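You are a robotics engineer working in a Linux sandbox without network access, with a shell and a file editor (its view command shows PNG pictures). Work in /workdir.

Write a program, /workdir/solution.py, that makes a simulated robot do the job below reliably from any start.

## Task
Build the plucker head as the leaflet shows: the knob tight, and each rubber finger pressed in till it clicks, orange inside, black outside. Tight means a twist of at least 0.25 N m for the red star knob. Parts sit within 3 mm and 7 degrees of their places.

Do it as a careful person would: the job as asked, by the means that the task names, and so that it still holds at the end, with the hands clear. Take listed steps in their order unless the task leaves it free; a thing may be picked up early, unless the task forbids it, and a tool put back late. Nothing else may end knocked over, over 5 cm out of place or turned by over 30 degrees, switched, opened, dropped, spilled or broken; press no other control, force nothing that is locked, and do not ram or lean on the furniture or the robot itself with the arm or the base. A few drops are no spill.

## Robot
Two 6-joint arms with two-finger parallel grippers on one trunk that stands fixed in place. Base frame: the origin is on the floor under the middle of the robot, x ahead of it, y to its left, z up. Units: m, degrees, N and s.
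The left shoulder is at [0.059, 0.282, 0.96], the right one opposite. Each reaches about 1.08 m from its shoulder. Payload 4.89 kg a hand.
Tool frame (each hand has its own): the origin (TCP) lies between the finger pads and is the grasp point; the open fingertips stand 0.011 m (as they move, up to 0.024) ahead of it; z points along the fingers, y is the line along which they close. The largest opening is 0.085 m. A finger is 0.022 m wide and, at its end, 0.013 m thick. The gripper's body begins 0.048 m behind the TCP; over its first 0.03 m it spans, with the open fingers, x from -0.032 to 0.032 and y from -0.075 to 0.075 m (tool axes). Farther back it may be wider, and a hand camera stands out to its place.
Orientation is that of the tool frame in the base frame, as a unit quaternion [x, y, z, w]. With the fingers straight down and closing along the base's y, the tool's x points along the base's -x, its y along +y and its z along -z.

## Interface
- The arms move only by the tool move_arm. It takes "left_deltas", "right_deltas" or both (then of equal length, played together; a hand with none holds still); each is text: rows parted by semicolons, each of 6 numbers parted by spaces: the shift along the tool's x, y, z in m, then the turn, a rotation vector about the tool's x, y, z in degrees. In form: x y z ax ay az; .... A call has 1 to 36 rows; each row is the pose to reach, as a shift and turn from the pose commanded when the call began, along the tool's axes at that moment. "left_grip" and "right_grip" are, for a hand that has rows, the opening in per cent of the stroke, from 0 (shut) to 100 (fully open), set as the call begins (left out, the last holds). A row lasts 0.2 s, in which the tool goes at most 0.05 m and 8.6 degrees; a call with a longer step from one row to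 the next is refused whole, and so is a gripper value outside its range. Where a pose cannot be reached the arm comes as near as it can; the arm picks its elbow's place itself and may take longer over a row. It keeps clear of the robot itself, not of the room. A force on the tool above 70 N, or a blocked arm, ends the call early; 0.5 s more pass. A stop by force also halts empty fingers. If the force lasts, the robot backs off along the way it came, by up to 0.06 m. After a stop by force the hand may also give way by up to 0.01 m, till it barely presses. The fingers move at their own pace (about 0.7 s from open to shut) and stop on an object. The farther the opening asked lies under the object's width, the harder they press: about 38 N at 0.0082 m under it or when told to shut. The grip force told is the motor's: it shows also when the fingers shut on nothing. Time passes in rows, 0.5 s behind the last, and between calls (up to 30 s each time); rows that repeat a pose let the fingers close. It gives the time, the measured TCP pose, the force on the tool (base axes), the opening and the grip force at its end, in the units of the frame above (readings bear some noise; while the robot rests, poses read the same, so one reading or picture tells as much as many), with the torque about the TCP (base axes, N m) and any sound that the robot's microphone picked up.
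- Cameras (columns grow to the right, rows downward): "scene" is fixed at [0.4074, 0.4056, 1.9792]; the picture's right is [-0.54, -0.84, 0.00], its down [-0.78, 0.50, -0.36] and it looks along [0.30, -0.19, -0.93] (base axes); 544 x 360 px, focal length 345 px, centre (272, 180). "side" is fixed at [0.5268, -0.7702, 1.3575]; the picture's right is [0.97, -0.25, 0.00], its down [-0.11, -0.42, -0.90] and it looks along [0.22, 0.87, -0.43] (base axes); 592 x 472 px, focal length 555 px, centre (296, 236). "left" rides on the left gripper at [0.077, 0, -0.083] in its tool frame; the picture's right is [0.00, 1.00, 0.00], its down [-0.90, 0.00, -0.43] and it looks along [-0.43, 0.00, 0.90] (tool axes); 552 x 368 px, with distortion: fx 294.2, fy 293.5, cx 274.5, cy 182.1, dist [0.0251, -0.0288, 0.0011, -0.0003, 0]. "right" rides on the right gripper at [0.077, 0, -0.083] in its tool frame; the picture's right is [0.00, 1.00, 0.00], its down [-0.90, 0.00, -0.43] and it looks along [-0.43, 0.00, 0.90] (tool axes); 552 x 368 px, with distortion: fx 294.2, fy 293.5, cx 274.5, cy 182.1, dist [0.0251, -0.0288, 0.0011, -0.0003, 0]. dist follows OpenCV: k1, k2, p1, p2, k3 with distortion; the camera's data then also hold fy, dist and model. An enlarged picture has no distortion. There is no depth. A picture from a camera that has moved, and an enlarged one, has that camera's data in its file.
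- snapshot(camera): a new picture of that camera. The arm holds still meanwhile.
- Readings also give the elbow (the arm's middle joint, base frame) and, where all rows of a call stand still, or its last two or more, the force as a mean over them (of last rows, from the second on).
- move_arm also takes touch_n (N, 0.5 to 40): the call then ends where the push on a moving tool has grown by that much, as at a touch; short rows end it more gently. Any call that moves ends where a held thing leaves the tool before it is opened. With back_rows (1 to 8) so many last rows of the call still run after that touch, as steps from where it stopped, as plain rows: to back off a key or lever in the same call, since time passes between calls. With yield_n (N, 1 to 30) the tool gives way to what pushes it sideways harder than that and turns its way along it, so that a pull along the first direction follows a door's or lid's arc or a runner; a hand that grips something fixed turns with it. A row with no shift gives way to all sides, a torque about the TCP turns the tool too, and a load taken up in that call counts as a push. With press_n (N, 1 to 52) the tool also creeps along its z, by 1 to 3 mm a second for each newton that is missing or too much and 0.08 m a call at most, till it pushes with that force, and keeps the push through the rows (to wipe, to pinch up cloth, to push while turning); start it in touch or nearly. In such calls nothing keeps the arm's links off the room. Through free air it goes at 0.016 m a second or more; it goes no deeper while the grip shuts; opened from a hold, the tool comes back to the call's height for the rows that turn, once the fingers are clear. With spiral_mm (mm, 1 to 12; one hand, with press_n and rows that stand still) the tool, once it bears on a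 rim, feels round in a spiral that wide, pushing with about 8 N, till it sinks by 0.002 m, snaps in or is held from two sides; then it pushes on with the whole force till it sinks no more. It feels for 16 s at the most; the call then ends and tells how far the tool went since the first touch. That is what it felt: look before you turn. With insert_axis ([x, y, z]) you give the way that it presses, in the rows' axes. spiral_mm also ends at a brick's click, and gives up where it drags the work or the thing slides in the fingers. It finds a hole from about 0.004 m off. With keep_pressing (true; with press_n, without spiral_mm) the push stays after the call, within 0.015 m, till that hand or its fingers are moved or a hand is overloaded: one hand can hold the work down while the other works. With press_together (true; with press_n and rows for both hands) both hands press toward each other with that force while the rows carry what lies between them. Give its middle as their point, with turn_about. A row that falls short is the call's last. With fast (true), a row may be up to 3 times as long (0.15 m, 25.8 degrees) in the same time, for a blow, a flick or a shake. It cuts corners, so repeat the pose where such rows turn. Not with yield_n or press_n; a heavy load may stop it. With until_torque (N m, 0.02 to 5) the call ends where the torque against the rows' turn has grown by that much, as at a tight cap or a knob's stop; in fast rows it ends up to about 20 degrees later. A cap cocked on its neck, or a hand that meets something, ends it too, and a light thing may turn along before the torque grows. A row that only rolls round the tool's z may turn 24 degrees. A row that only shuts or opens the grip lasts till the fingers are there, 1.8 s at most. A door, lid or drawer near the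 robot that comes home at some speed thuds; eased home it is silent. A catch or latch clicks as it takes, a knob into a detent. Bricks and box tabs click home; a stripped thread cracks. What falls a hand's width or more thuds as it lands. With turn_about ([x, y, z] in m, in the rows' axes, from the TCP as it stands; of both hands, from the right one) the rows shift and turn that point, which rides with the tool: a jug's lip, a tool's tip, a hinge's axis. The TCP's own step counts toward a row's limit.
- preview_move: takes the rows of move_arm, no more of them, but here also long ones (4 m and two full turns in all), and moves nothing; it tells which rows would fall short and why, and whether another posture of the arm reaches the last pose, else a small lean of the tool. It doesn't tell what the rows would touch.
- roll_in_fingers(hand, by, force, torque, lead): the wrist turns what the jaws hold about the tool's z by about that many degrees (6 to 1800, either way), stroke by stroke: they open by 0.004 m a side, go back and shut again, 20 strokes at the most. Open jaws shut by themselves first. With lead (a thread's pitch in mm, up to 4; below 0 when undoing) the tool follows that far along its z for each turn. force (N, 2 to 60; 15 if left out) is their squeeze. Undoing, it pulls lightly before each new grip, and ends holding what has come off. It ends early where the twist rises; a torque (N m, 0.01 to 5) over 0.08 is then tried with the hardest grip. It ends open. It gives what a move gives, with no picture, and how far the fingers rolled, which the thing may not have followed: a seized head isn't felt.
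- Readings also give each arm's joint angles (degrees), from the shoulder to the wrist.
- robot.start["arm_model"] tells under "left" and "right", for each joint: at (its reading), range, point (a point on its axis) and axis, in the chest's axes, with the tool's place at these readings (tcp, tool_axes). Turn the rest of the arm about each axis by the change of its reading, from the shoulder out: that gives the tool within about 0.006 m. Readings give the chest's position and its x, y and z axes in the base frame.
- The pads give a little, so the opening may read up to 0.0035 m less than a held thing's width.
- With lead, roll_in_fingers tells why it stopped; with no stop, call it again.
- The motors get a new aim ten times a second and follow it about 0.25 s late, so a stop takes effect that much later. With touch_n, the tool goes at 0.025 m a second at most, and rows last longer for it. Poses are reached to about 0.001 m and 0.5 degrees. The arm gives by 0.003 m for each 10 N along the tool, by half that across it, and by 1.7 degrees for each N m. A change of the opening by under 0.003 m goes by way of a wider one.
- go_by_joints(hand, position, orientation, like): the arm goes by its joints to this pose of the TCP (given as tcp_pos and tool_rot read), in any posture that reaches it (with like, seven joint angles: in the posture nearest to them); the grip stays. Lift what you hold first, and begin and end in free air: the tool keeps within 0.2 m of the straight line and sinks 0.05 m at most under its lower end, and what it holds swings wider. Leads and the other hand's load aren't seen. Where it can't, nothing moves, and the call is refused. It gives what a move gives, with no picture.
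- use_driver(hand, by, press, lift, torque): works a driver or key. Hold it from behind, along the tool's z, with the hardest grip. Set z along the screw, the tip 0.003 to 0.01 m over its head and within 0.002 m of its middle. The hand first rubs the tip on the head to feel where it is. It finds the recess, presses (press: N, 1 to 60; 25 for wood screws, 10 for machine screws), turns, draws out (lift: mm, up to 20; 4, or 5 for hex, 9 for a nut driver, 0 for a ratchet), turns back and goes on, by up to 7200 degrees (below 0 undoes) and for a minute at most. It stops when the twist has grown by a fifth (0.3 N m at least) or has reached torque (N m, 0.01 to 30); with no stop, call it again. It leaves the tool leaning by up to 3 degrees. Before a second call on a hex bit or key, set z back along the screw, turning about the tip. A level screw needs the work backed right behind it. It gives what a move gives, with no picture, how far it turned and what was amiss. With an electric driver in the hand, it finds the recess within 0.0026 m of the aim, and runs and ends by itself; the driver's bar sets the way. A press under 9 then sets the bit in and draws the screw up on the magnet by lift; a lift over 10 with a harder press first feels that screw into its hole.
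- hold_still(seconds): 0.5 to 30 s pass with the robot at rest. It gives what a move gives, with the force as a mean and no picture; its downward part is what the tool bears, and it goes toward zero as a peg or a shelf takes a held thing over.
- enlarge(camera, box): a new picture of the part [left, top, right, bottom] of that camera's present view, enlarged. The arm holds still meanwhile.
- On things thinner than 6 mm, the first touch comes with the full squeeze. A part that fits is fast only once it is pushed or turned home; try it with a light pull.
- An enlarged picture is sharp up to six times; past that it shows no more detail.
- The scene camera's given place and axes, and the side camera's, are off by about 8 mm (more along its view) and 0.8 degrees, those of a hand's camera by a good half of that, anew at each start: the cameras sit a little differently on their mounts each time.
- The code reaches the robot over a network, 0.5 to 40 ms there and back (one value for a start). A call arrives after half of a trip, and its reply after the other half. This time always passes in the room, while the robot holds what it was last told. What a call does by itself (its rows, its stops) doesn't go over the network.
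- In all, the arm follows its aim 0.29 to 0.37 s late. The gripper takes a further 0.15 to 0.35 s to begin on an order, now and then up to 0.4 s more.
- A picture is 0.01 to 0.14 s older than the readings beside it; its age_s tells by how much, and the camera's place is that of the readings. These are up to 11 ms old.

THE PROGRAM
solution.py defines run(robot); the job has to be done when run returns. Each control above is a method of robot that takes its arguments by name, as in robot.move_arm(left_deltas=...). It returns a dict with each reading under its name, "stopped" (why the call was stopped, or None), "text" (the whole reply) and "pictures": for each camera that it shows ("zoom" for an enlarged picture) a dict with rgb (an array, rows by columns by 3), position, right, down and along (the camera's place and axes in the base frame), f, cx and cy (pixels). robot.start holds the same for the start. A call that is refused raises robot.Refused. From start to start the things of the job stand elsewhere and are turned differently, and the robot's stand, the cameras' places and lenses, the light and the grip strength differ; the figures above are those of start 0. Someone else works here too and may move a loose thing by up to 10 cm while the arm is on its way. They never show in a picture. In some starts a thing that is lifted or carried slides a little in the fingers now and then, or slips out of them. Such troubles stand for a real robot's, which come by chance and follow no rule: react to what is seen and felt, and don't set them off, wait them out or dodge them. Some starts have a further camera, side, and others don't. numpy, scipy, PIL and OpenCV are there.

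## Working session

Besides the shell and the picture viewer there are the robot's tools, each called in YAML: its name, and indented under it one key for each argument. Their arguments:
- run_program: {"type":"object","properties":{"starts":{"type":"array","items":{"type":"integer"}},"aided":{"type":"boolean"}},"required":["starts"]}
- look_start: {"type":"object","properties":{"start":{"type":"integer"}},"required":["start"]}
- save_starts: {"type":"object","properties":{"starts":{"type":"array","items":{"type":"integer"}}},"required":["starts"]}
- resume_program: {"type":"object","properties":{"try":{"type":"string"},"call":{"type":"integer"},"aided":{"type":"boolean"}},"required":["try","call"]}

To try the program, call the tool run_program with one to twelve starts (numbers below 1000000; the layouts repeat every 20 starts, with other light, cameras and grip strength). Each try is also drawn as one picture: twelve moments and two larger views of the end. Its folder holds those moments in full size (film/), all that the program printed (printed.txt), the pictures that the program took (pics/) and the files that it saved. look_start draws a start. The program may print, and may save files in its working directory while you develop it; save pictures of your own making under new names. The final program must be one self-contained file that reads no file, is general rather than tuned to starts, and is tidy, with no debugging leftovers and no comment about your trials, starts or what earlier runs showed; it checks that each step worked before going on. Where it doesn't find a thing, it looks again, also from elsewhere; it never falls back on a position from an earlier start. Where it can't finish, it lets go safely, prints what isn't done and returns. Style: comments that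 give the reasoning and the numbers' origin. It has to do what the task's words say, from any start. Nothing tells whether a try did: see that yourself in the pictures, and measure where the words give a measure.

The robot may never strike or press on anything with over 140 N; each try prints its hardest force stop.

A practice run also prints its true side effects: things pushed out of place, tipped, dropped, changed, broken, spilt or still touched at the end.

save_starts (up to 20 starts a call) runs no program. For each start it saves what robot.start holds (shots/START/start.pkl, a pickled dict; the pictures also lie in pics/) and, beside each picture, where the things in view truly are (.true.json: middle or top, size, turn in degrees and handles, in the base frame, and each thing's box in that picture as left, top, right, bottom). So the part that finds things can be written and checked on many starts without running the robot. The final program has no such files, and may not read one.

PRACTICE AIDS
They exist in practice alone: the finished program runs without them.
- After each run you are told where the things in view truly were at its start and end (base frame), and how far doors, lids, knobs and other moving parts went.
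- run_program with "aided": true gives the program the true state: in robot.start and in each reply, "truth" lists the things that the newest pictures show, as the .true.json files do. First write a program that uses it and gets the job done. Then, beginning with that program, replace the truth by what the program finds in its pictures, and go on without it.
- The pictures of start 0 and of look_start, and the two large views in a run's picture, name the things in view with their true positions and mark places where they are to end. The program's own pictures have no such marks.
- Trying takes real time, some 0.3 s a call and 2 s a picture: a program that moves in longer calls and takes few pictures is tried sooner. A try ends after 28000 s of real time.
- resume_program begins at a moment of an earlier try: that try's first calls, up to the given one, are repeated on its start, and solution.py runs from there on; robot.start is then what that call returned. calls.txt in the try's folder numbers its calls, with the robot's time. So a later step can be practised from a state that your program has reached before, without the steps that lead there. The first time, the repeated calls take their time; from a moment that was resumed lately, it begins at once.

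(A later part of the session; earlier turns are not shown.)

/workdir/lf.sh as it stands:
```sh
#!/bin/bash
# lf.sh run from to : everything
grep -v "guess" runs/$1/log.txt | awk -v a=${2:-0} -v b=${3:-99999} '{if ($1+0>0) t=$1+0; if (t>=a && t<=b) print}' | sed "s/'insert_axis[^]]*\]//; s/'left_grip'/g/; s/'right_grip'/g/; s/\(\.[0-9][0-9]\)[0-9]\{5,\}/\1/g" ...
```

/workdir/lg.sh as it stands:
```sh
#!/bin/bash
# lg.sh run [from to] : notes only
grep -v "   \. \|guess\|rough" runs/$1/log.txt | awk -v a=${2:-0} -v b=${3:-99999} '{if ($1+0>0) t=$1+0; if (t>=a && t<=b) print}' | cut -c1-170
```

```bash
cd /workdir; ./lg.sh 042_start111 | grep -v guess | cut -c1-200 | grep -v "^      " | head -150
```

```text
  25.4 calibrate left 0.98 plate [881.2 424.8 843.5] tilt 0.1 yaw 20.2 [-0.16 -0.27 -2.23] [-0.3  -0.08 -0.54]
  35.5 [0.85]
  35.5 inspect hub [837.8 137.3 839.2] tilt 0.0 yaw 82.3 0.85
  40.8 [0.96]
  40.8 inspect ring [736.3 509.6 843.4] tilt 1.0 yaw -0.0 0.96
  45.5 [0.87]
  45.5 inspect washer [896.2 622.3 839.3] tilt 0.8 yaw 0.0 0.86
  51.0 [0.93 0.93 0.93 0.93]
  51.0 inspect knob [683.6 350.  842.6] tilt 14.3 yaw 14.0 0.93
  51.0 tray [841.25 423.75   0.  ] [287.5 267.5] 90.00
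  51.0 rack rack [ 811.6 -169.6  839.2] tilt 0.0 yaw 0.2 0.87
  51.0 fingers 
  72.3 last look left ring [736.5 509.4 843.1] tilt 1.2 yaw -0.1 0.92 [ 0.23 -0.27 -0.35] cost 8.90
  79.5 lifted [-0.15 -0.4   0.05]
  79.5 inward 10 28 [15.29 17.54 19.95]
  82.7 in hand ring as is 0.62 opening 52.30
  82.7      taken 0.00 0.90 [-0.06 -1.21 -0.17] [-0.28 -0.36 -0.01]
  82.7 delivery left ring [837.8 137.3 874.7] tilt 0.0 yaw 82.3 cost 0.00 spin 23
  85.4 in hand ring as is 0.83 opening 52.30
  93.0 fed ring [837.7 137.5 875.2] tilt 0.1 yaw 37.3 [-0.09  0.19  0.51]
  99.5 [0.83]
  99.5 inspect ring [837.1 137.8 875.3] tilt 0.9 yaw 37.3 0.83
 103.4 last look left plate [885.3 426.3 843.4] tilt 0.1 yaw 19.2 0.94 [ 4.12  1.52 -0.09] cost 0.00
 111.2 lifted [ 0.26  0.13 -3.55]
 112.7 in hand plate as is 0.89 opening 41.70
 112.7 delivery left plate [837.8 137.3 887.7] tilt 0.0 yaw 82.3 cost 0.00 spin 3
 116.2 in hand plate as is 0.91 opening 41.70
 127.8 fed plate [837.  138.  887.8] tilt 0.6 yaw -8.6 [-0.87  0.66  0.08]
 134.2 [0.97]
 134.2 inspect plate [836.9 138.  888.1] tilt 0.1 yaw -8.1 0.97
 139.0 last look left washer [896.2 622.  839.4] tilt 0.1 yaw 0.0 0.88 [ 0.07 -0.27  0.1 ] cost 1.30
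 146.6 lifted [-0.07  0.2  -0.72]
 146.6 inward 31 31 [34.82 30.48 26.26]
 150.8 in hand washer as is 0.88 opening 35.50
 150.8 delivery left washer [837.8 137.4 917.7] tilt 0.0 yaw 82.3 cost 0.00 spin 23
 153.5 in hand washer as is 0.87 opening 35.50
 158.5 fed washer [836.8 137.4 917.9] tilt 0.5 yaw -30.4 [-1.08  0.02  0.14]
 164.6 [0.86]
 164.6 inspect washer [836.7 137.  918.3] tilt 0.1 yaw -30.4 0.86
 168.4 last look left knob [684.4 351.1 842.3] tilt 12.9 yaw 17.6 0.91 [ 0.99  1.07 -0.22] cost 0.20
 176.1 lifted [-0.01  0.08  0.13]
 176.1 inward 31 31 [16.49 15.54 14.46]
 180.4 in hand knob as is 0.86 opening 40.30
 180.4 delivery left knob [837.8 137.4 934.2] tilt 0.0 yaw 82.3 cost 0.00 spin 23
 182.7 in hand knob as is 0.81 opening 40.30
 204.4 fed knob [834.7 138.7 933.8] tilt 0.5 yaw 6.8 [-3.11  1.34 -0.44]
 210.6 [0.92 0.91 0.22 0.91]
 210.6 inspect knob [834.2 138.4 934.8] tilt 0.5 yaw 7.0 0.91
 210.6 MISHAP the knob is not on its seat
 231.7 [0.93 0.94 0.23 0.94]
 231.7 inspect knob [834.3 138.4 934.8] tilt 0.6 yaw 7.1 0.94
 231.7 tray [845.  427.5   0. ] [290. 270.] 90.00
 231.7 rack rack [ 812.2 -170.   838.5] tilt 0.1 yaw 0.1 0.86
 231.7 fingers 
 247.7 last look left knob [834.3 138.2 934.5] tilt 0.8 yaw 7.0 0.90 [ 0.09 -0.21 -0.38] cost 0.00
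 254.9 lifted [-0.07 -0.37 -2.37]
 256.0 MISHAP something came up with the knob part
 309.6 [0.27 0.28 0.23 0.28]
 309.6 inspect knob [1013.    -3.3  855.1] tilt 24.7 yaw -15.9 0.29
 314.4 [0.27 0.28 0.4  0.33]
 314.4 inspect knob [1006.3  195.4  877.4] tilt 26.3 yaw 11.2 0.48
 355.6 [0.35 0.34 0.42 0.4 ]
 355.6 inspect knob [ 995.8 -474.2  842. ] tilt 7.8 yaw 63.1 0.43
 362.1 [0.29 0.28 0.26 0.28]
 362.1 inspect knob [1012.    -3.4  856.2] tilt 26.2 yaw -12.5 0.30
 367.0 [0.27 0.26 0.23 0.23]
 367.0 inspect knob [1008.7  175.3  879.5] tilt 13.7 yaw 11.2 0.26
 371.7 [0.31 0.26 0.3  0.38]
 371.7 inspect knob [1012.6  191.5  868.6] tilt 19.9 yaw 52.2 0.33
 376.9 [0.44 0.34 0.22 0.5 ]
 376.9 inspect knob [834.4 138.3 934.5] tilt 0.4 yaw 67.0 0.93
 376.9 tray [845.  427.5   0. ] [290. 270.] 90.00
 376.9 rack rack [ 809.  -171.4  840.2] tilt 0.0 yaw 0.4 0.56
 376.9 rack rack [ 839.9 -141.7  838.4] tilt 0.1 yaw 89.9 0.37
 376.9 fingers 
 408.1 last look left knob [834.5 138.2 934.4] tilt 0.6 yaw 67.0 0.94 [ 0.1  -0.17 -0.13] cost 0.10
 415.2 lifted [-0.87  0.61 -2.06]
 415.2 inward 31 31 [14.36 13.59 13.49]
 419.0 in hand knob as is 0.57 opening 41.50
 419.0      taken 0.00 0.80 [-0.18 -0.81 -0.49] [-0.24 -0.35 -0.44]
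 419.0      taken 0.00 0.82 [ 0.05 -0.98 -0.75] [-0.2  -0.56 -0.37]
 419.0 delivery left knob [837.8 137.4 934.2] tilt 0.0 yaw 82.3 cost 0.10 spin 20
 421.9 in hand knob as is 0.80 opening 41.50
 431.3 fed knob [835.1 137.7 933.6] tilt 0.3 yaw 68.3 [-2.75  0.33 -0.59]
 438.4 [0.92 0.93 0.23 0.92]
 438.4 inspect knob [834.8 138.1 934.4] tilt 0.3 yaw 68.5 0.93
 438.4 MISHAP the knob is not on its seat
 458.4 [0.55 0.56 0.26 0.59]
 458.4 inspect knob [837.5 138.6 933.2] tilt 8.8 yaw 68.1 0.59
 517.4 [0.23 0.29 0.33 0.19]
 517.4 inspect knob [ 994.2 -470.2  843.6] tilt 10.6 yaw 69.0 0.33
 522.3 [0.28 0.29 0.28 0.3 ]
 522.3 inspect knob [1012.6   -3.2  855.2] tilt 24.7 yaw -16.5 0.30
 527.1 [0.26 0.26 0.18 0.2 ]
 527.1 inspect knob [1009.1  174.2  878.1] tilt 15.1 yaw 9.6 0.26
 531.4 [0.3  0.36 0.44 0.37]
 531.4 inspect knob [1013.7  196.2  871.3] tilt 22.9 yaw -4.8 0.43
 536.4 [0.91 0.54 0.2  0.41]
 536.4 inspect knob [834.9 138.  934.1] tilt 0.2 yaw 8.3 0.93
 536.4 tray [845.  427.5   0. ] [270. 290.] 0.00
 536.4 rack rack [ 808.8 -171.6  840.3] tilt 0.1 yaw 0.4 0.55
 536.4 rack rack [ 840.  -141.8  838.5] tilt 0.0 yaw 89.9 0.36
 536.4 fingers 
 567.7 last look left knob [835.1 138.1 934. ] tilt 0.5 yaw 8.4 0.92 [ 0.22 -0.03 -0.1 ] cost 0.10
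 574.9 lifted [-0.03 -0.5  -2.25]
 576.0 MISHAP something came up with the knob part
 630.0 [0.27 0.29 0.29 0.29]
 630.0 inspect knob [1013.3   -7.1  856.3] tilt 26.4 yaw 7.0 0.27
 634.6 [0.28 0.29 0.29 0.29]
 634.6 inspect knob [1006.9  197.6  874.6] tilt 10.7 yaw 20.0 0.29
 673.4 [0.29 0.31 0.32 0.23]
 673.4 inspect knob [ 994.5 -469.5  843.9] tilt 12.3 yaw 70.2 0.32
 679.4 [0.23 0.26 0.17 0.22]
 679.4 inspect knob [1012.2  176.9  876.5] tilt 10.7 yaw 18.5 0.28
 683.7 [0.32 0.29 0.4  0.36]
 683.7 inspect knob [1008.2  195.3  875.3] tilt 24.4 yaw 10.7 0.48
 688.6 [0.52 0.37 0.25 0.92]
 688.6 inspect knob [834.6 138.3 934.3] tilt 0.4 yaw 68.6 0.92
 688.6 tray [845.  427.5   0. ] [290. 270.] 90.00
 688.6 rack rack [ 809.3 -171.3  840.1] tilt 0.1 yaw 0.4 0.57
 688.6 rack rack [ 839.6 -141.6  838.7] tilt 0.0 yaw 89.9 0.37
 688.6 fingers 
 720.9 last look left knob [834.6 138.  934.2] tilt 0.4 yaw 68.4 0.91 [-0.01 -0.13 -0.08] cost 0.20
 729.2 lifted [-0.44 -0.69 -1.48]
 729.2 inward 31 31 [13.94 13.32 13.39]
 733.0 in hand knob as is 0.80 opening 41.70
 733.0 delivery left knob [837.8 137.4 934.2] tilt 0.0 yaw 82.3 cost 0.20 spin 26
 735.8 in hand knob as is 0.81 opening 41.70
 746.1 fed knob [834.8 138.2 933.6] tilt 0.3 yaw 67.7 [-3.08  0.86 -0.6 ]
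 752.2 [0.91 0.91 0.21 0.91]
 752.2 inspect knob [834.7 138.4 934.3] tilt 0.3 yaw 67.5 0.91
 752.2 MISHAP the knob is not on its seat
 772.2 [0.56 0.54 0.43 0.61]
 772.2 inspect knob [834.8 138.2 934.4] tilt 0.2 yaw 67.5 0.93
 772.2 tray [845.  427.5   0. ] [290. 270.] 90.00
 772.2 rack rack [ 811.8 -169.5  839.2] tilt 0.1 yaw 0.1 0.86
 772.2 fingers 
 788.2 last look left knob [834.7 138.  934.2] tilt 0.4 yaw 67.2 0.90 [-0.04 -0.09 -0.22] cost 0.20
 795.4 lifted [-0.43 -0.07 -2.09]
 795.4 inward 31 31 [13.65 12.93 12.9 ]
 799.2 in hand knob as is 0.74 opening 41.60
 799.2 delivery left knob [837.8 137.4 934.2] tilt 0.0 yaw 82.3 cost 0.20 spin 26
 801.0 in hand knob as is 0.78 opening 41.60
 813.0 fed knob [834.5 138.3 934.1] tilt 0.4 yaw 67.8 [-3.38  0.98 -0.13]
 818.8 [0.92 0.92 0.4  0.92]
 818.8 inspect knob [834.6 138.4 934.6] tilt 0.4 yaw 67.5 0.92
 818.8 MISHAP the knob is not on its seat
 870.6 [0.3  0.3  0.44 0.27]
 870.6 inspect knob [1008.3  196.4  876.1] tilt 28.2 yaw 10.8 0.48
 912.0 [0.29 0.26 0.28 0.19]
```

View /workdir/runs/042_start111/film.png

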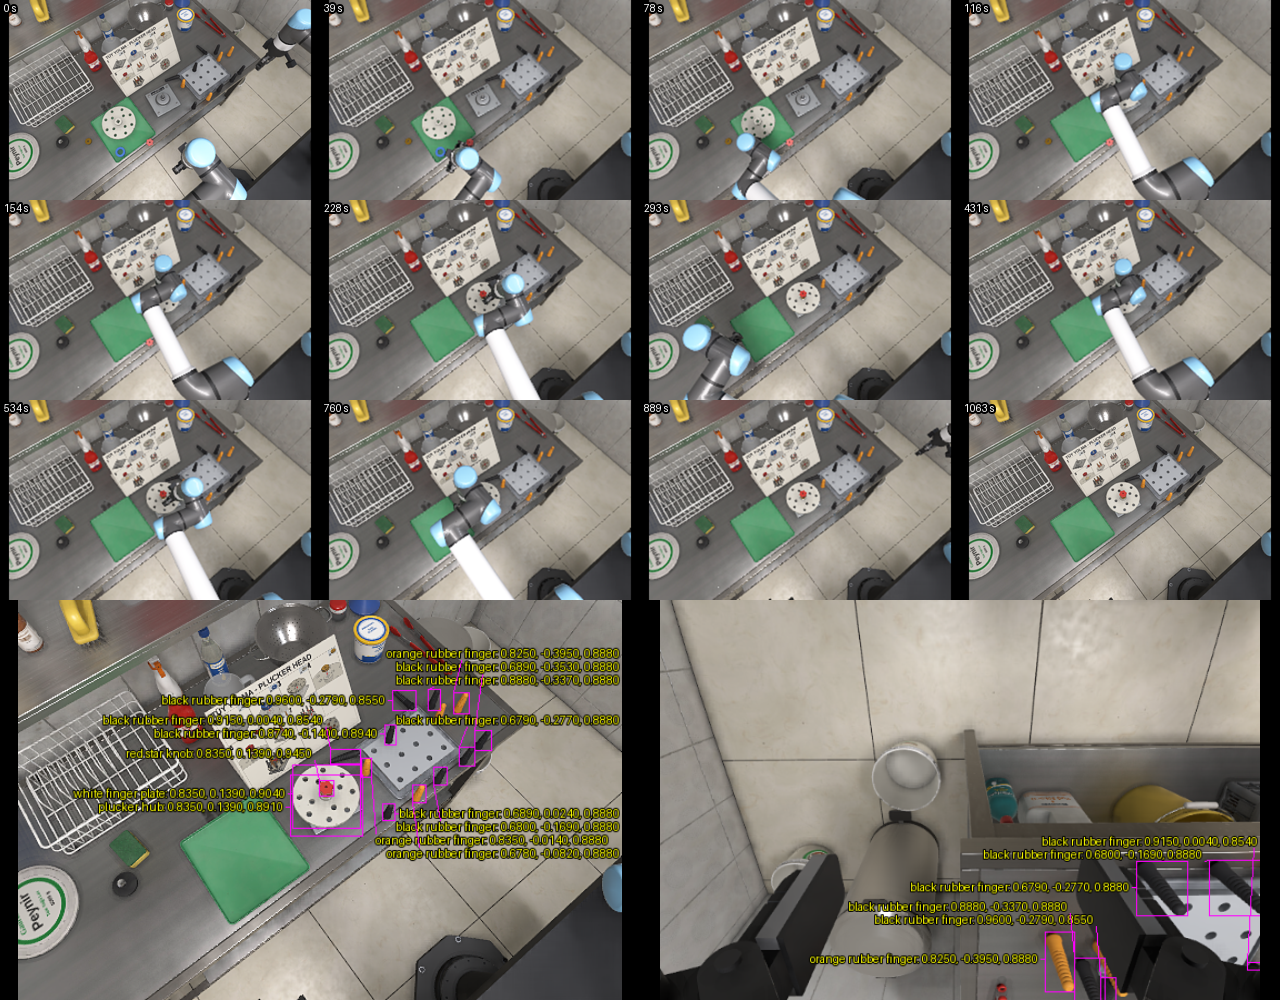

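```bash
cd /workdir; ./lf.sh 042_start111 84 211 330; grep -h "fed " runs/042_start*/log.txt | grep -v "orange\|black" | cut -c1-120
```

```text
  85.4    . l n=10  p=[837.9 140.  988.8] F=[ 0.2 -0.6 -0.2] T=[-0.01, 0.0, 0.0] o=52.3  
  85.4 in hand ring as is 0.83 opening 52.30
  86.5    . l n=2 {'touch_n': 8} p=[838.7 138.1 985.5] F=[0.6 0.1 0.8] T=[-0.02, 0.02, 0.06] o=52.3  
  90.1    . l n=10 {'touch_n': 8} p=[837.8 138.6 918.1] F=[-0.5  0.  -1. ] T=[0.01, 0.03, -0.03] o=52.3  
  91.2    . l n=2 {'touch_n': 8} p=[838.6 138.2 918.2] F=[-0.4 -0.4  0.9] T=[-0.03, -0.01, 0.01] o=52.3  
  93.0    . l n=6 {'touch_n': 3} p=[838.6 138.5 902.9] F=[ 0.5 -0.4  1.5] T=[0.01, 0.04, 0.01] o=52.3 stopped in row 6 (left hand): the force on the tool changed by as much as was asked; the commanded pose now lies on the row's line, as far along as the tool got ["stopped in row 6 (left hand): the force on the tool changed by as
  93.0 fed ring [837.7 137.5 875.2] tilt 0.1 yaw 37.3 [-0.09  0.19  0.51]
  94.5    . l n=1 {g: 75.64} p=[838.6 138.5 902.9] F=[ 0.3 -0.1 -0. ] T=[0.04, 0.02, 0.0] o=64.4  
  95.8    . l n=3  p=[837.5 139.2 986.6] F=[-0.4 -0.2  0.1] T=[0.02, 0.0, 0.04] o=64.4  
  97.3    . l n=4 {g: 99.99} p=[770.4 131.6 998.1] F=[0.6 0.1 0.2] T=[0.01, -0.02, 0.03] o=85.1  
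  99.5    . l n=7 {g: 99.99} p=[ 827.4  144.1 1016.9] F=[ 0.4 -0.4 -0.2] T=[0.02, 0.01, -0.01] o=85.1  
  99.5 [0.83]
  99.5 inspect ring [837.1 137.8 875.3] tilt 0.9 yaw 37.3 0.83
 102.1    . l n=8 {g: 67.05} p=[876.5 426.9 982.6] F=[ 0.4 -0.2  0.1] T=[0.01, 0.02, 0.04] o=57.3  
 103.4    . l n=3  p=[882.6 423.4 913.8] F=[ 0.   0.2 -0.4] T=[0.04, -0.03, 0.01] o=57.3  
 103.4 last look left plate [885.3 426.3 843.4] tilt 0.1 yaw 19.2 0.94 [ 4.12  1.52 -0.09] cost 0.00
 104.5    . l n=2  p=[886.8 426.  914.8] F=[-0.4  0.4 -0.2] T=[0.0, 0.0, 0.0] o=57.3  
 105.6    . l n=2  p=[886.3 426.6 914.3] F=[ 0.4  0.1 -0.3] T=[0.01, -0.03, -0.03] o=57.3  
 107.8    . l n=5 {'touch_n': 6} p=[886.5 426.6 881. ] F=[-0.7  0.5  0.4] T=[-0.02, 0.01, 0.0] o=57.3  
 110.0    . l n=1 {g: 0.0} p=[886.4 426.5 881.1] F=[-0.1 -0.   0.3] T=[0.08, 0.09, -0.02] o=41.7  
 111.2    . l n=3  p=[886.  426.3 886.5] F=[ 0.3  0.1 -3.6] T=[0.02, -0.02, 0.02] o=41.7  
 111.2 lifted [ 0.26  0.13 -3.55]
 112.7    . l n=4  p=[ 884.9  427.4 1012.9] F=[-0.5  0.  -3.9] T=[0.0, -0.01, 0.0] o=41.7  
 112.7 in hand plate as is 0.89 opening 41.70
 112.7 delivery left plate [837.8 137.3 887.7] tilt 0.0 yaw 82.3 cost 0.00 spin 3
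 115.1    . l n=8  p=[ 839.8  136.9 1011.4] F=[-0.5  0.  -4.1] T=[0.02, 0.0, 0.0] o=41.7  
 116.2    . l n=2  p=[ 838.6  136.8 1001.7] F=[-0.1 -0.1 -4.2] T=[0.0, -0.04, -0.04] o=41.7  
 116.2 in hand plate as is 0.91 opening 41.70
 117.3    . l n=2 {'touch_n': 8} p=[838.7 136.8 995.7] F=[-1.  -0.2 -4.5] T=[-0.02, -0.02, -0.01] o=41.7  
 119.8    . l n=6 {'touch_n': 8} p=[838.8 137.2 955.4] F=[ 0.7 -0.6 -4.1] T=[0.0, 0.01, 0.0] o=41.7  
 121.2    . l n=9 {'touch_n': 3} p=[838.6 137.  946.4] F=[ 0.   1.3 -4. ] T=[0.04, 0.04, 0.03] o=41.7 stopped in row 5 (left hand): the force on the tool changed by as much as was asked; the commanded pose now lies on the row's line, as far along as the tool got ["stopped in row 5 (left hand): the force on the tool changed by as
 127.8    . l n=3 {'press_n': 10, 'spiral_mm': 3, } p=[837.6 137.9 925.5] F=[-1.4  0.3  2.6] T=[0.0, 0.03, 0.01] o=41.7 stopped in row 3 (left hand): it sank and bears again, or is held from two sides; the commanded pose is now the measured one ['the left tool went since the first touch: [-0.0012, 0.0012, 0.0]', 'stopped in row 
 127.8 fed plate [837.  138.  887.8] tilt 0.6 yaw -8.6 [-0.87  0.66  0.08]
 129.0    . l n=1 {g: 63.17} p=[837.7 137.9 925.6] F=[ 0.1  0.1 -0.8] T=[-0.02, 0.0, 0.04] o=54.0  
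 130.3    . l n=3  p=[838.4 138.7 988.6] F=[-0.6  0.6  0.6] T=[-0.02, -0.03, -0.01] o=54.0  
 132.1    . l n=5 {g: 99.99} p=[ 768.8  132.2 1011.7] F=[-0.6  0.3  0. ] T=[0.02, -0.01, 0.0] o=85.0  
 134.2    . l n=7 {g: 99.99} p=[ 826.7  143.5 1029.2] F=[-0.1  0.  -0.4] T=[-0.05, 0.0, 0.01] o=85.0  
 134.2 [0.97]
 134.2 inspect plate [836.9 138.  888.1] tilt 0.1 yaw -8.1 0.97
 137.7    . l n=13 {g: 60.0} p=[896.9 621.2 986.3] F=[-0.1 -0.2 -0.6] T=[-0.02, -0.02, -0.01] o=50.9  
 139.0    . l n=3  p=[894.3 623.4 906.8] F=[ 0.1  0.6 -0.4] T=[0.0, 0.0, -0.01] o=50.9  
 139.0 last look left washer [896.2 622.  839.4] tilt 0.1 yaw 0.0 0.88 [ 0.07 -0.27  0.1 ] cost 1.30
 140.1    . l n=2  p=[896.7 622.2 905.6] F=[0.  0.6 0.2] T=[0.01, 0.0, -0.01] o=50.9  
 141.2    . l n=2  p=[896.8 622.  907.2] F=[ 0.   0.1 -0.2] T=[0.0, 0.0, 0.02] o=50.9  
 143.8    . l n=7 {'touch_n': 6} p=[896.2 622.7 863.7] F=[-0.5 -0.7  0.1] T=[-0.03, 0.01, 0.0] o=50.9  
 145.3    . l n=1 {g: 0.0} p=[896.1 622.8 863.9] F=[-0.3  0.1  0. ] T=[0.0, 0.04, 0.02] o=35.5  
 146.6    . l n=3  p=[896.2 622.7 869.7] F=[-0.1  0.2 -0.7] T=[-0.02, 0.0, -0.02] o=35.5  
 146.6 lifted [-0.07  0.2  -0.72]
 146.6 inward 31 31 [34.82 30.48 26.26]
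 149.3    . l n=10  p=[856.2 477.3 883.5] F=[-0.3  0.2 -0.4] T=[0.0, -0.03, 0.01] o=35.5  
 150.8    . l n=4  p=[856.4 477.8 989.7] F=[-0.6  0.3 -2. ] T=[-0.01, -0.02, 0.0] o=35.5  
 150.8 in hand washer as is 0.88 opening 35.50
 150.8 delivery left washer [837.8 137.4 917.7] tilt 0.0 yaw 82.3 cost 0.00 spin 23
 153.5    . l n=10  p=[838.7 136.1 986. ] F=[-0.1  0.  -0.9] T=[-0.01, -0.01, -0.02] o=35.5  
 153.5 in hand washer as is 0.87 opening 35.50
 154.7    . l n=2 {'touch_n': 8} p=[837.5 137.6 982.1] F=[-0.2 -0.9  0.2] T=[-0.02, -0.02, 0.03] o=35.5  
 156.1    . l n=3 {'touch_n': 8} p=[837.7 137.5 968.6] F=[-0.9  0.7 -0.3] T=[0.01, -0.01, -0.02] o=35.5  
 158.5    . l n=9 {'touch_n': 3} p=[837.2 137.4 942.4] F=[0.5 0.1 1.6] T=[0.0, -0.01, 0.01] o=35.5 stopped in row 9 (left hand): the force on the tool changed by as much as was asked; the commanded pose now lies on the row's line, as far along as the tool got ["stopped in row 9 (left hand): the force on the tool changed by as mu
 158.5 fed washer [836.8 137.4 917.9] tilt 0.5 yaw -30.4 [-1.08  0.02  0.14]
 159.8    . l n=1 {g: 55.88} p=[837.2 137.4 942.4] F=[ 0.3 -0.1  0.1] T=[0.0, 0.02, 0.01] o=47.6  
 160.9    . l n=2  p=[836.5 136.6 987.1] F=[-0.1  0.   0.4] T=[0.02, -0.01, -0.02] o=47.6  
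 162.4    . l n=4 {g: 99.99} p=[ 769.   132.3 1040.3] F=[ 0.1 -0.9 -0.6] T=[-0.01, 0.01, 0.0] o=85.2  
 164.6    . l n=7 {g: 99.99} p=[ 818.6  151.8 1056.1] F=[0.1 0.  0.3] T=[0.0, -0.02, 0.02] o=85.2  
 164.6 [0.86]
 164.6 inspect washer [836.7 137.  918.3] tilt 0.1 yaw -30.4 0.86
 167.1    . l n=8 {g: 68.23} p=[677.6 349.1 987.6] F=[-0.2  0.8  0.1] T=[0.0, -0.03, 0.0] o=58.4  
 168.4    . l n=3  p=[676.4 349.8 915.9] F=[-0.7 -0.2  1.4] T=[-0.01, 0.0, 0.01] o=58.4  
 168.4 last look left knob [684.4 351.1 842.3] tilt 12.9 yaw 17.6 0.91 [ 0.99  1.07 -0.22] cost 0.20
 169.6    . l n=2  p=[676.9 351.4 916. ] F=[ 1.  -0.2  0.2] T=[-0.02, 0.01, 0.02] o=58.4  
 170.7    . l n=2  p=[677.9 350.7 916. ] F=[-0.5 -0.1  0.2] T=[0.02, 0.0, -0.01] o=58.4  
 173.4    . l n=7 {'touch_n': 6} p=[677.4 351.9 871.1] F=[-0.4 -0.3  0.5] T=[-0.01, -0.02, 0.01] o=58.4  
 174.8    . l n=1 {g: 0.0} p=[677.4 351.8 871.2] F=[ 0.1 -0.1  0.2] T=[0.01, -0.02, -0.02] o=40.3  
 176.1    . l n=3  p=[677.4 352.  877.2] F=[-0.   0.1  0.1] T=[0.02, 0.04, -0.05] o=40.3  
 176.1 lifted [-0.01  0.08  0.13]
 176.1 inward 31 31 [16.49 15.54 14.46]
 178.9    . l n=10  p=[813.  414.2 890.9] F=[ 0.9  1.1 -0.7] T=[0.01, 0.01, 0.04] o=40.3  
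 180.4    . l n=4  p=[813.5 414.4 994.2] F=[ 0.7  0.3 -0.4] T=[-0.01, -0.02, 0.02] o=40.3  
 180.4 in hand knob as is 0.86 opening 40.30
 180.4 delivery left knob [837.8 137.4 934.2] tilt 0.0 yaw 82.3 cost 0.00 spin 23
 182.7    . l n=8  p=[836.1 137.  993.6] F=[-0.1 -1.1  0.2] T=[-0.02, 0.0, -0.05] o=40.3  
 182.7 in hand knob as is 0.81 opening 40.30
 183.9    . l n=2 {'touch_n': 8} p=[837.9 137.1 987.4] F=[-0.6 -0.2  0.1] T=[-0.02, 0.0, 0.0] o=40.3  
 185.3    . l n=3 {'touch_n': 8} p=[837.8 137.2 974. ] F=[-0.3 -0.5 -0.4] T=[-0.02, 0.01, 0.0] o=40.3  
 186.6    . l n=5 {'touch_n': 3} p=[837.7 137.5 969. ] F=[-1.9  0.3  0.1] T=[0.05, 0.02, -0.02] o=40.3 stopped in row 4 (left hand): the force on the tool changed by as much as was asked; the commanded pose now lies on the row's line, as far along as the tool got ["stopped in row 4 (left hand): the force on the tool changed by a
 204.4    . l n=3 {'press_n': 10, 'spiral_mm': 3, } p=[834.7 138.7 963.5] F=[-0.3 -0.5  6. ] T=[0.03, 0.34, -0.02] o=40.3  ['the left tool went since the first touch: [-0.0026, 0.0008, -0.0005]']
 204.4 fed knob [834.7 138.7 933.8] tilt 0.5 yaw 6.8 [-3.11  1.34 -0.44]
 205.7    . l n=1 {g: 61.52} p=[834.5 138.4 963.1] F=[0.1 0.7 0.2] T=[0.01, 0.03, 0.04] o=52.5  
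 206.8    . l n=2  p=[834.7 136.8 987.6] F=[-0.2  0.3 -0.3] T=[-0.04, 0.03, 0.01] o=52.8  
 208.4    . l n=4 {g: 99.99} p=[ 768.1  131.8 1061.7] F=[ 0.1  0.8 -0.3] T=[-0.04, 0.03, -0.03] o=85.5  
 210.6    . l n=7 {g: 99.99} p=[ 818.3  151.8 1079.2] F=[-0.5  0.3  1. ] T=[0.02, -0.01, 0.03] o=85.5  
 210.6 [0.92 0.91 0.22 0.91]
 210.6 inspect knob [834.2 138.4 934.8] tilt 0.5 yaw 7.0 0.91
 210.6 MISHAP the knob is not on its seat
  85.7 fed ring [814.9 190.  875.3] tilt 0.2 yaw -37.0 [ 0.35 -0.04  0.64]
 121.1 fed plate [815.  189.5 887.1] tilt 0.8 yaw 21.8 [ 0.46 -0.49 -0.54]
 151.2 fed washer [814.5 190.1 917.7] tilt 0.2 yaw -7.0 [-0.01  0.09  0.01]
 181.1 fed knob [813.9 190.  934.2] tilt 0.1 yaw 22.6 [-0.59 -0.06  0.03]
  89.8 fed ring [806.1 168.6 875.7] tilt 0.3 yaw -75.1 [0.5  0.06 0.09]
 117.2 fed plate [805.4 168.5 888.9] tilt 0.2 yaw -3.6 [-0.16 -0.06  0.28]
 145.1 fed washer [805.4 169.3 918.6] tilt 0.2 yaw -15.0 [-0.09  0.71  0.  ]
 177.4 fed knob [805.5 169.  934.9] tilt 1.0 yaw 22.3 [ 0.04  0.47 -0.26]
  82.4 fed ring [758.1 173.3 875.4] tilt 0.3 yaw -45.3 [ 0.18  0.2  -0.16]
 110.0 fed plate [757.6 172.5 888.3] tilt 0.3 yaw 6.9 [-0.32 -0.62 -0.18]
 221.2 fed washer [757.2 171.6 918.5] tilt 0.2 yaw 45.5 [-0.69 -1.44 -0.02]
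 255.4 fed knob [756.2 172.7 935.3] tilt 0.4 yaw 0.2 [-1.63 -0.39  0.27]
  85.3 fed ring [779.7 111.7 876.8] tilt 0.3 yaw -45.4 [-0.69  0.31  0.9 ]
 121.0 fed plate [779.5 112.6 889.2] tilt 0.9 yaw 4.6 [-0.81  1.23  0.24]
 158.2 fed washer [779.6 112.4 918.9] tilt 1.3 yaw -30.7 [-0.7   0.98 -0.07]
 191.3 fed knob [779.2 112.  935.4] tilt 0.4 yaw -15.3 [-0.99  0.56 -0.07]
  88.1 fed ring [791.3  98.1 874.5] tilt 0.3 yaw 22.6 [ 0.26 -1.35 -0.36]
 123.6 fed plate [790.6  98.9 887.4] tilt 1.1 yaw -13.3 [-0.48 -0.45 -0.44]
 162.1 fed washer [789.8  99.5 918.3] tilt 0.4 yaw 7.5 [-1.18  0.13  0.43]
 194.2 fed knob [790.2  98.5 934.3] tilt 0.3 yaw 14.9 [-0.8  -0.79 -0.06]
  89.9 fed ring [794.6   1.4 875.3] tilt 0.3 yaw -68.3 [-0.38  0.67 -0.39]
 124.4 fed plate [794.2   1.2 888. ] tilt 0.5 yaw 0.8 [-0.76  0.44 -0.74]
 153.1 fed washer [794.9   0.8 918.6] tilt 0.1 yaw -22.4 [-0.13 -0.01 -0.11]
 181.3 fed knob [794.7   1.1 934.5] tilt 0.2 yaw 53.0 [-0.34  0.22 -0.69]
  81.9 fed ring [703.5  -9.2 876.4] tilt 0.2 yaw -37.8 [0.01 0.28 1.21]
 110.7 fed plate [703.9  -9.3 887.8] tilt 0.4 yaw 12.3 [ 0.35  0.21 -0.46]
 143.5 fed washer [702.5  -9.1 918. ] tilt 0.6 yaw -15.5 [-1.06  0.37 -0.22]
 168.8 fed knob [703.8  -9.3 934.1] tilt 0.1 yaw 15.5 [ 0.27  0.25 -0.6 ]
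  93.0 fed ring [837.7 137.5 875.2] tilt 0.1 yaw 37.3 [-0.09  0.19  0.51]
 127.8 fed plate [837.  138.  887.8] tilt 0.6 yaw -8.6 [-0.87  0.66  0.08]
 158.5 fed washer [836.8 137.4 917.9] tilt 0.5 yaw -30.4 [-1.08  0.02  0.14]
 204.4 fed knob [834.7 138.7 933.8] tilt 0.5 yaw 6.8 [-3.11  1.34 -0.44]
 431.3 fed knob [835.1 137.7 933.6] tilt 0.3 yaw 68.3 [-2.75  0.33 -0.59]
 746.1 fed knob [834.8 138.2 933.6] tilt 0.3 yaw 67.7 [-3.08  0.86 -0.6 ]
 813.0 fed knob [834.5 138.3 934.1] tilt 0.4 yaw 67.8 [-3.38  0.98 -0.13]
 984.2 fed knob [835.  138.2 934.2] tilt 0.7 yaw 6.6 [-2.85  0.88 -0.05]
1051.3 fed knob [834.8 137.9 934.3] tilt 0.2 yaw 6.9 [-3.01  0.5   0.1 ]
 111.5 fed ring [819.2  93.9 875.4] tilt 0.3 yaw -44.7 [ 0.45  0.65 -0.14]
 146.2 fed plate [818.3  93.9 888.1] tilt 0.9 yaw -10.1 [-0.44  0.62 -0.48]
 174.5 fed washer [818.8  94.4 918.3] tilt 0.2 yaw -22.1 [ 0.16  1.05 -0.26]
 211.7 fed knob [818.   93.7 934.7] tilt 0.8 yaw 13.9 [-0.64  0.36 -0.37]
  89.6 fed ring [785.2 104.9 874.7] tilt 0.3 yaw 29.8 [-0.35  0.41 -0.36]
 119.2 fed plate [786.1 104.2 887.4] tilt 0.2 yaw -28.2 [ 0.55 -0.24 -0.7 ]
 156.2 fed washer [784.5 104.2 917.2] tilt 1.0 yaw -15.4 [-0.98 -0.3  -0.85]
 234.7 fed knob [786.2 103.9 933.5] tilt 2.6 yaw 14.8 [ 0.67 -0.57 -1.13]
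  87.2 fed ring [839.4 115.2 874.9] tilt 0.1 yaw -53.1 [-0.18  0.17 -0.58]
 116.5 fed plate [838.9 114.6 888.5] tilt 0.3 yaw -14.2 [-0.63 -0.42  0.03]
 204.6 fed washer [837.7 115.6 918.3] tilt 0.5 yaw -82.4 [-1.76  0.54 -0.2 ]
 239.7 fed knob [838.7 114.8 934.8] tilt 0.7 yaw -14.3 [-0.8  -0.27 -0.18]
  93.0 fed ring [905.1 212.9 874.6] tilt 0.7 yaw -30.8 [-0.72  0.03 -0.45]
 140.2 fed plate [905.3 212.  887.9] tilt 0.5 yaw 17.4 [-0.5  -0.87 -0.2 ]
 179.8 fed washer [904.8 212.4 917.7] tilt 0.9 yaw -37.4 [-0.87 -0.47 -0.33]
 214.6 fed knob [905.6 212.6 933.5] tilt 1.1 yaw -59.8 [-0.04 -0.32 -1.04]
```

```bash
cd /workdir; for s in 104 116; do echo == $s; t=$(grep MISHAP runs/042_start$s/log.txt | head -1 | awk '{print int($1)}'); ./lf.sh 042_start$s $((t-14)) $((t+1)) 220; ./lg.sh 042_start$s $t $((t+70)) | grep "inspect\|last look" | cut -c1-150; done; echo == 100; grep -B7 MISHAP runs/042_start100/log.txt | cut -c1-200; echo == 117;  grep -B12 MISHAP runs/042_start117/log.txt | cut -c1-200
```

```text
== 104
 119.4    . l n=3  p=[629.4 399.3 905.5] F=[-0.4 -0.5  0.1] T=[0.0, -0.01, 0.02] o=51.6  
 119.4 last look left washer [630.1 399.4 840.4] tilt 0.5 yaw 0.0 0.88 [ 0.23 -0.    0.04] cost 0.70
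 120.4    . l n=2  p=[629.2 399.5 906.4] F=[-0.5 -0.3  0.2] T=[0.03, 0.01, 0.0] o=51.6  
 121.4    . l n=2  p=[629.5 399.6 905.4] F=[0.7 0.3 0. ] T=[-0.02, -0.01, 0.02] o=51.6  
 123.9    . l n=6 {'touch_n': 6} p=[630.9 399.2 866.9] F=[-0.4  0.2 -0.3] T=[0.0, -0.02, 0.03] o=51.6  
 125.9    . l n=1 {g: 0.0} p=[630.9 399.2 867.1] F=[ 0.2 -0.2  0.4] T=[-0.03, 0.0, 0.0] o=35.0  
 127.1    . l n=3  p=[630.6 399.4 872.7] F=[-0.   0.2 -0.4] T=[-0.01, 0.0, 0.03] o=35.0  
 127.1 lifted [-0.02  0.25 -0.37]
 127.1 inward 31 31 [13.46 11.72 11.1 ]
 129.7    . l n=10  p=[765.  463.1 886.2] F=[-0.3  0.1 -0.6] T=[-0.01, 0.01, -0.04] o=35.0  
 131.1    . l n=4  p=[764.9 462.9 988.8] F=[-1.   0.5 -1.3] T=[0.01, 0.01, -0.02] o=35.0  
 131.1 in hand washer as is 0.85 opening 35.00
 131.1 delivery left washer [757.9 173.1 918.5] tilt 0.1 yaw 97.1 cost 0.00 spin 23
 133.6    . l n=8  p=[759.  171.4 990.7] F=[ 0.2 -0.2 -0.2] T=[0.0, 0.01, -0.02] o=0.2 stopped in row 8 (left hand): the held thing left the tool; the commanded pose is now the measured one ['stopped in row 8 (left hand)
 133.6 MISHAP the washer part left the left hand
 154.3 inspect washer [972.3 738.6 848.6] tilt 5.4 yaw 1.3 0.23
 158.6 inspect washer [928.6 697.1 881.5] tilt 3.6 yaw 0.3 0.08
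 164.4 inspect washer [759.5 219.4 903. ] tilt 0.5 yaw -0.1 0.87
 169.4 inspect knob [667.6 482.3 845.4] tilt 4.0 yaw 5.0 0.94
 199.0 last look left washer [759.4 219.1 902.6] tilt 1.2 yaw -0.1 0.88 [ 0.01 -0.26 -0.34] cost 5.10
== 116
 123.0    . l n=7 {g: 99.99} p=[ 820.5  129.2 1028.9] F=[-0.4  0.1  0.3] T=[0.02, 0.02, 0.0] o=85.2  
 123.0 [0.98]
 123.0 inspect plate [838.8 115.1 888.6] tilt 0.1 yaw -14.2 0.98
 126.5    . l n=12 {g: 60.0} p=[801.7 577.5 986.4] F=[ 0.9  0.3 -0.4] T=[0.01, 0.01, -0.05] o=50.9  
 127.8    . l n=3  p=[803.  578.1 905.8] F=[ 0.3 -0.1 -0.1] T=[0.0, -0.01, 0.0] o=50.9  
 127.8 last look left washer [801.1 577.7 839.8] tilt 0.5 yaw -0.0 0.88 [-0.64 -0.53  0.17] cost 0.00
 128.9    . l n=2  p=[801.  577.5 905.5] F=[-0.5  0.5  0.9] T=[0.02, 0.0, -0.02] o=50.9  
 131.4    . l n=7 {'touch_n': 6} p=[800.2 578.  865.6] F=[-0.8  0.4 -1.3] T=[-0.02, 0.01, -0.02] o=50.9  
 132.8    . l n=1 {g: 0.0} p=[800.2 578.  865.7] F=[-0.2  0.1  0.2] T=[-0.01, -0.02, 0.01] o=35.5  
 134.1    . l n=3  p=[800.1 578.1 872. ] F=[-0.4 -0.1 -0.6] T=[-0.01, -0.01, 0.05] o=35.5  
 134.1 lifted [-0.37 -0.11 -0.57]
 134.1 inward 31 31 [38.41 34.39 30.48]
 136.8    . l n=10  p=[862.  440.9 887.6] F=[-0.6 -0.5  0.1] T=[-0.03, -0.04, 0.02] o=0.0  
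 136.8 MISHAP the washer part left the left hand
 159.0 inspect washer [852.  468.8 844. ] tilt 0.7 yaw -0.1 0.89
 164.0 inspect knob [734.7 276.9 843.2] tilt 14.8 yaw -1.8 0.96
 179.8 last look left washer [851.6 468.4 843.9] tilt 0.2 yaw -0.1 0.86 [-0.33 -0.36 -0.11] cost 0.90
== 100
 672.6    . l n=2  p=[ 747.3 -207.   979.1] F=[0.4 0.3 0.2] T=[0.0, -0.04, 0.01] o=34.5  
 673.7    . l n=2  p=[ 747.3 -208.4  978.1] F=[0.4 0.6 0.7] T=[0.01, 0.04, -0.02] o=34.5  
 676.3    . l n=7 {'touch_n': 6} p=[ 747.4 -205.6  936.7] F=[-0.7  0.1 -1.1] T=[0.01, 0.02, 0.0] o=34.5  
 677.6    . l n=1 {'left_grip': 0.0} p=[ 747.5 -205.6  936.7] F=[-0.  -0.1  0.2] T=[0.05, -0.03, 0.04] o=18.1  
 679.1    . l n=4  p=[ 747.1 -206.2  954.5] F=[ 0.1 -0.  -0.3] T=[0.0, -0.04, 0.0] o=18.1  
 679.1 lifted [ 0.11 -0.04 -0.3 ]
 680.8    . l n=5  p=[ 745.9 -205.6 1110.1] F=[0.  0.8 0.8] T=[0.02, 0.0, 0.02] o=0.2 stopped in row 5 (left hand): the held thing left the tool; the commanded pose is now the measured one ['stopped i
 680.8 MISHAP the black part left the left hand
--
 753.0    . r n=4  p=[ 748.6 -218.2  925.4] F=[-0.9  0.1 -0.1] T=[0.0, -0.01, -0.01] o=37.5  
 753.0 last look right black [ 748.1 -204.3  875.6] tilt 106.6 yaw -87.4 0.92 [-0.48  0.15  1.88] cost 8.90
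 754.1    . r n=2  p=[ 750.  -218.5  925.7] F=[-0.4  0.5 -0.4] T=[0.02, 0.0, 0.02] o=37.5  
 755.2    . r n=2  p=[ 748.6 -218.3  924.8] F=[-0.5  0.1  0.4] T=[-0.01, 0.02, -0.01] o=37.5  
 757.6    . r n=6 {'touch_n': 6} p=[ 749.  -219.3  887.7] F=[0.5 0.8 0.5] T=[-0.02, 0.01, 0.0] o=37.5  
 758.8    . r n=1 {'right_grip': 0.0} p=[ 749.  -219.4  887.7] F=[0.2 0.1 0.1] T=[0.01, -0.01, -0.05] o=26.2  
 760.3    . r n=4  p=[ 749.  -217.8  906. ] F=[-0.  -0.   1.3] T=[0.01, 0.03, -0.02] o=0.1  
 760.3 MISHAP the black part left the right hand
--
 878.2 last look right black [ 795.9 -284.6  839.3] tilt 0.2 yaw 0.0 0.90 [-0.13 -0.75  1.19] cost 0.60
 879.4    . r n=2  p=[ 792.6 -284.5  972.4] F=[-0.2  0.5 -0.1] T=[0.0, 0.0, -0.01] o=34.3  
 881.9    . r n=7 {'touch_n': 6} p=[ 792.1 -285.   930.3] F=[ 0.3 -0.5 -0.9] T=[0.02, 0.02, 0.02] o=34.3  
 883.4    . r n=1 {'right_grip': 0.0} p=[ 792.1 -285.   930.2] F=[-0.2 -0.2  0.2] T=[-0.03, -0.04, -0.02] o=18.4  
 884.9    . r n=4  p=[ 792.7 -285.5  947.8] F=[-0.2 -0.2 -0.4] T=[0.0, -0.01, 0.01] o=17.3  
 884.9 lifted [-0.21 -0.21 -0.39]
 886.2    . r n=6 {'touch_n': 3} p=[ 792.7 -285.2  941.9] F=[0.1 0.4 1.1] T=[-0.02, -0.01, 0.02] o=17.3 stopped in row 4 (right hand): the force on the tool changed by as much as was asked; the comman
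 886.2 MISHAP the black finger slides in the jaws
== 117
 664.0    . l n=2  p=[ 826.8   24.4 1140.2] F=[0.2 0.4 0.2] T=[0.01, -0.01, -0.03] o=33.9  
 666.5    . l n=7 {'touch_n': 6} p=[ 827.3  -11.  1116.2] F=[ 0.8 -0.1 -1. ] T=[0.0, 0.0, 0.02] o=33.9  
 667.5    . l n=2 {'touch_n': 6} p=[ 826.    -9.4 1117.1] F=[ 0.2  0.  -0.5] T=[-0.02, -0.02, 0.02] o=33.9  
 668.7    . l n=1 {'left_grip': 0.0} p=[ 825.9   -9.4 1117.1] F=[ 0.1 -0.2  0. ] T=[-0.04, 0.01, 0.01] o=18.4  
 669.9    . r n=1 {'right_grip': 49.41176470588234} p=[ 819.1  -73.7 1087.5] F=[ 0.2  0.2 -0.2] T=[0.02, -0.01, 0.04] o=41.7  
 671.1    . r n=3  p=[ 781.8 -142.9 1110.9] F=[0.4 0.1 0.4] T=[-0.01, 0.01, 0.0] o=41.8  
 672.2    . r n=2  p=[ 781.  -138.4 1112. ] F=[-0.1 -0.2  0.1] T=[0.0, 0.0, 0.0] o=41.7  
 675.8    . r n=15  p=[ 448.1 -546.9 1151.3] F=[ 0.4  0.  -0.3] T=[0.02, 0.0, 0.0] o=41.9  
 675.8 in hand orange as is 0.50 opening 18.40
 675.8      taken 0.00 0.72 [ 0.55  0.95 -0.35] [-0.3  -0.7   0.25]
 675.8      taken 0.00 0.82 [ 2.36 -0.1   0.07] [ 0.04 -6.51 -0.14]
 675.8 delivery left orange [862.  196.9 890.3] tilt 0.0 yaw 0.0 cost inf spin 0
 675.8 MISHAP the left arm cannot reach the place of the orange part
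```

```bash
cd /workdir; ls pics | head -30; ls start0/pics
```

```text
a.png
b.png
m.png
m2.png
rack.png
rack2.png
scenes0.png
scenes1.png
000_left.json
000_left.png
000_right.json
000_right.png
000_scene.json
000_scene.png
000_side.json
000_side.png
```

```bash
cd /workdir; cat dev/slips.py; python3 dev/slips.py | tail -40
```

```text
import glob,re,os
n=0
for d in sorted(glob.glob('/workdir/runs/0[1-9]*')):
    if not os.path.exists(d+'/log.txt'): continue
    L=open(d+'/log.txt').read().splitlines();n+=1
    for k,l in enumerate(L):
        if 'MISHAP' in l and 'left the' in l:
            if any('INJECT' in x for x in L[max(0,k-5):k]): continue
            prev=[x for x in L[max(0,k-4):k] if '   . ' in x][-2:]
            print(os.path.basename(d),l.strip());[print('      ',x[:150]) for x in prev]
print(n)
        596.2    . l n=4  p=[650.4 342.1 987.6] F=[-0.9 -0.2  0.4] T=[-0.02, 0.0, -0.04] o=0.0  ['the right forearm leant on something, up to 9 N', 'hardest 
035_start19 742.9 MISHAP the washer part left the left hand
        738.1    . l n=9 {'touch_n': 3} p=[747.3  19.9 969.6] F=[-0.5  1.2  1. ] T=[0.0, -0.03, 0.0] o=36.3 stopped in row 4 (left hand): the force on the to
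        742.9    . l n=3 {'press_n': 10, 'spiral_mm': 3, 'insert_axis': [-0.0921, 0.0286, 0.9953]} p=[751.8  20.  952.7] F=[1.2 1.3 4.9] T=[0.1, -0.04, 0.04]
036_start19 793.5 MISHAP the orange part left the right hand
        791.7    . r n=4  p=[ 841.7 -473.6  951.1] F=[-0.2  0.  -0.3] T=[-0.01, 0.03, 0.03] o=17.7  
        793.5    . r n=5  p=[ 840.2 -472.1 1113.2] F=[ 0.2  0.  -0.6] T=[0.02, -0.03, -0.03] o=0.1 stopped in row 5 (right hand): the held thing left the too
037_start14 144.4 MISHAP the washer part left the left hand
        144.4    . l n=9  p=[801.5 189.8 990.8] F=[-0.2 -1.5  0.2] T=[0.11, 0.03, -0.01] o=0.1 stopped in row 9 (left hand): the held thing left the tool; th
038_start1 137.3 MISHAP the washer part left the left hand
        135.4    . l n=3  p=[626.5 367.  871.6] F=[-0.1 -0.3 -0.4] T=[0.0, -0.02, 0.0] o=35.8  
        137.3    . l n=4  p=[626.3 366.9 990.6] F=[-0.2  0.3  0.2] T=[0.0, 0.0, -0.02] o=0.2 stopped in row 4 (left hand): the held thing left the tool; the 
038_start19 486.9 MISHAP the washer part left the left hand
        482.2    . r n=4  p=[671.  155.7 992.2] F=[ 0.5  0.  -0.2] T=[-0.01, 0.03, 0.01] o=0.1  ['stops so far: 1, the hardest at 70 N']
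        486.9    . r n=20  p=[ 449.8 -547.2 1152.4] F=[ 0.2 -0.3 -0.2] T=[-0.01, -0.03, -0.01] o=0.1  ['stops so far: 1, the hardest at 70 N']
038_start19 609.2 MISHAP the washer part left the left hand
        608.2    . r n=19  p=[ 452.5 -553.6 1146.4] F=[ 0.  -0.4 -0.3] T=[0.02, 0.01, -0.01] o=0.0  ['stops so far: 2, the hardest at 70 N']
        609.2    . r n=2  p=[ 450.7 -549.1 1151.3] F=[0.4 0.9 0.3] T=[0.02, -0.01, 0.01] o=0.0  ['stops so far: 2, the hardest at 70 N']
038_start19 686.8 MISHAP the washer part left the left hand
        682.3    . r n=4  p=[609.5 165.9 991.3] F=[-0.4  0.  -0.7] T=[0.01, 0.0, 0.03] o=0.0  ['stops so far: 3, the hardest at 70 N']
        686.8    . r n=19  p=[ 451.6 -552.5 1148.9] F=[-0.5  0.  -0.2] T=[-0.01, 0.0, -0.02] o=0.0  ['stops so far: 3, the hardest at 70 N']
038_start19 749.5 MISHAP the washer part left the left hand
        746.8    . l n=4  p=[673.2 344.7 992.7] F=[-0.7 -0.1 -0.2] T=[-0.01, 0.0, -0.02] o=35.0  ['stops so far: 3, the hardest at 70 N']
        749.5    . l n=10  p=[748.3  25.3 986.9] F=[-0.2 -0.1 -0.3] T=[-0.03, -0.06, -0.03] o=0.1 stopped in row 10 (left hand): the held thing left the tool
038_start3 1195.7 MISHAP the black part left the right hand
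       1193.8    . r n=4  p=[ 823.2 -350.3  957.3] F=[-0.2 -0.2 -0.1] T=[0.02, 0.0, 0.02] o=18.1  
       1195.7    . r n=5  p=[ 822.8 -350.1 1112.3] F=[0.1 0.1 0.5] T=[0.02, 0.01, -0.01] o=0.0 stopped in row 5 (right hand): the held thing left the tool; t
042_start100 680.8 MISHAP the black part left the left hand
        679.1    . l n=4  p=[ 747.1 -206.2  954.5] F=[ 0.1 -0.  -0.3] T=[0.0, -0.04, 0.0] o=18.1  
        680.8    . l n=5  p=[ 745.9 -205.6 1110.1] F=[0.  0.8 0.8] T=[0.02, 0.0, 0.02] o=0.2 stopped in row 5 (left hand): the held thing left the tool; the 
042_start100 760.3 MISHAP the black part left the right hand
        758.8    . r n=1 {'right_grip': 0.0} p=[ 749.  -219.4  887.7] F=[0.2 0.1 0.1] T=[0.01, -0.01, -0.05] o=26.2  
        760.3    . r n=4  p=[ 749.  -217.8  906. ] F=[-0.  -0.   1.3] T=[0.01, 0.03, -0.02] o=0.1  
042_start104 133.6 MISHAP the washer part left the left hand
        131.1    . l n=4  p=[764.9 462.9 988.8] F=[-1.   0.5 -1.3] T=[0.01, 0.01, -0.02] o=35.0  
        133.6    . l n=8  p=[759.  171.4 990.7] F=[ 0.2 -0.2 -0.2] T=[0.0, 0.01, -0.02] o=0.2 stopped in row 8 (left hand): the held thing left the tool; the
042_start116 136.8 MISHAP the washer part left the left hand
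        134.1    . l n=3  p=[800.1 578.1 872. ] F=[-0.4 -0.1 -0.6] T=[-0.01, -0.01, 0.05] o=35.5  
        136.8    . l n=10  p=[862.  440.9 887.6] F=[-0.6 -0.5  0.1] T=[-0.03, -0.04, 0.02] o=0.0  
75
```

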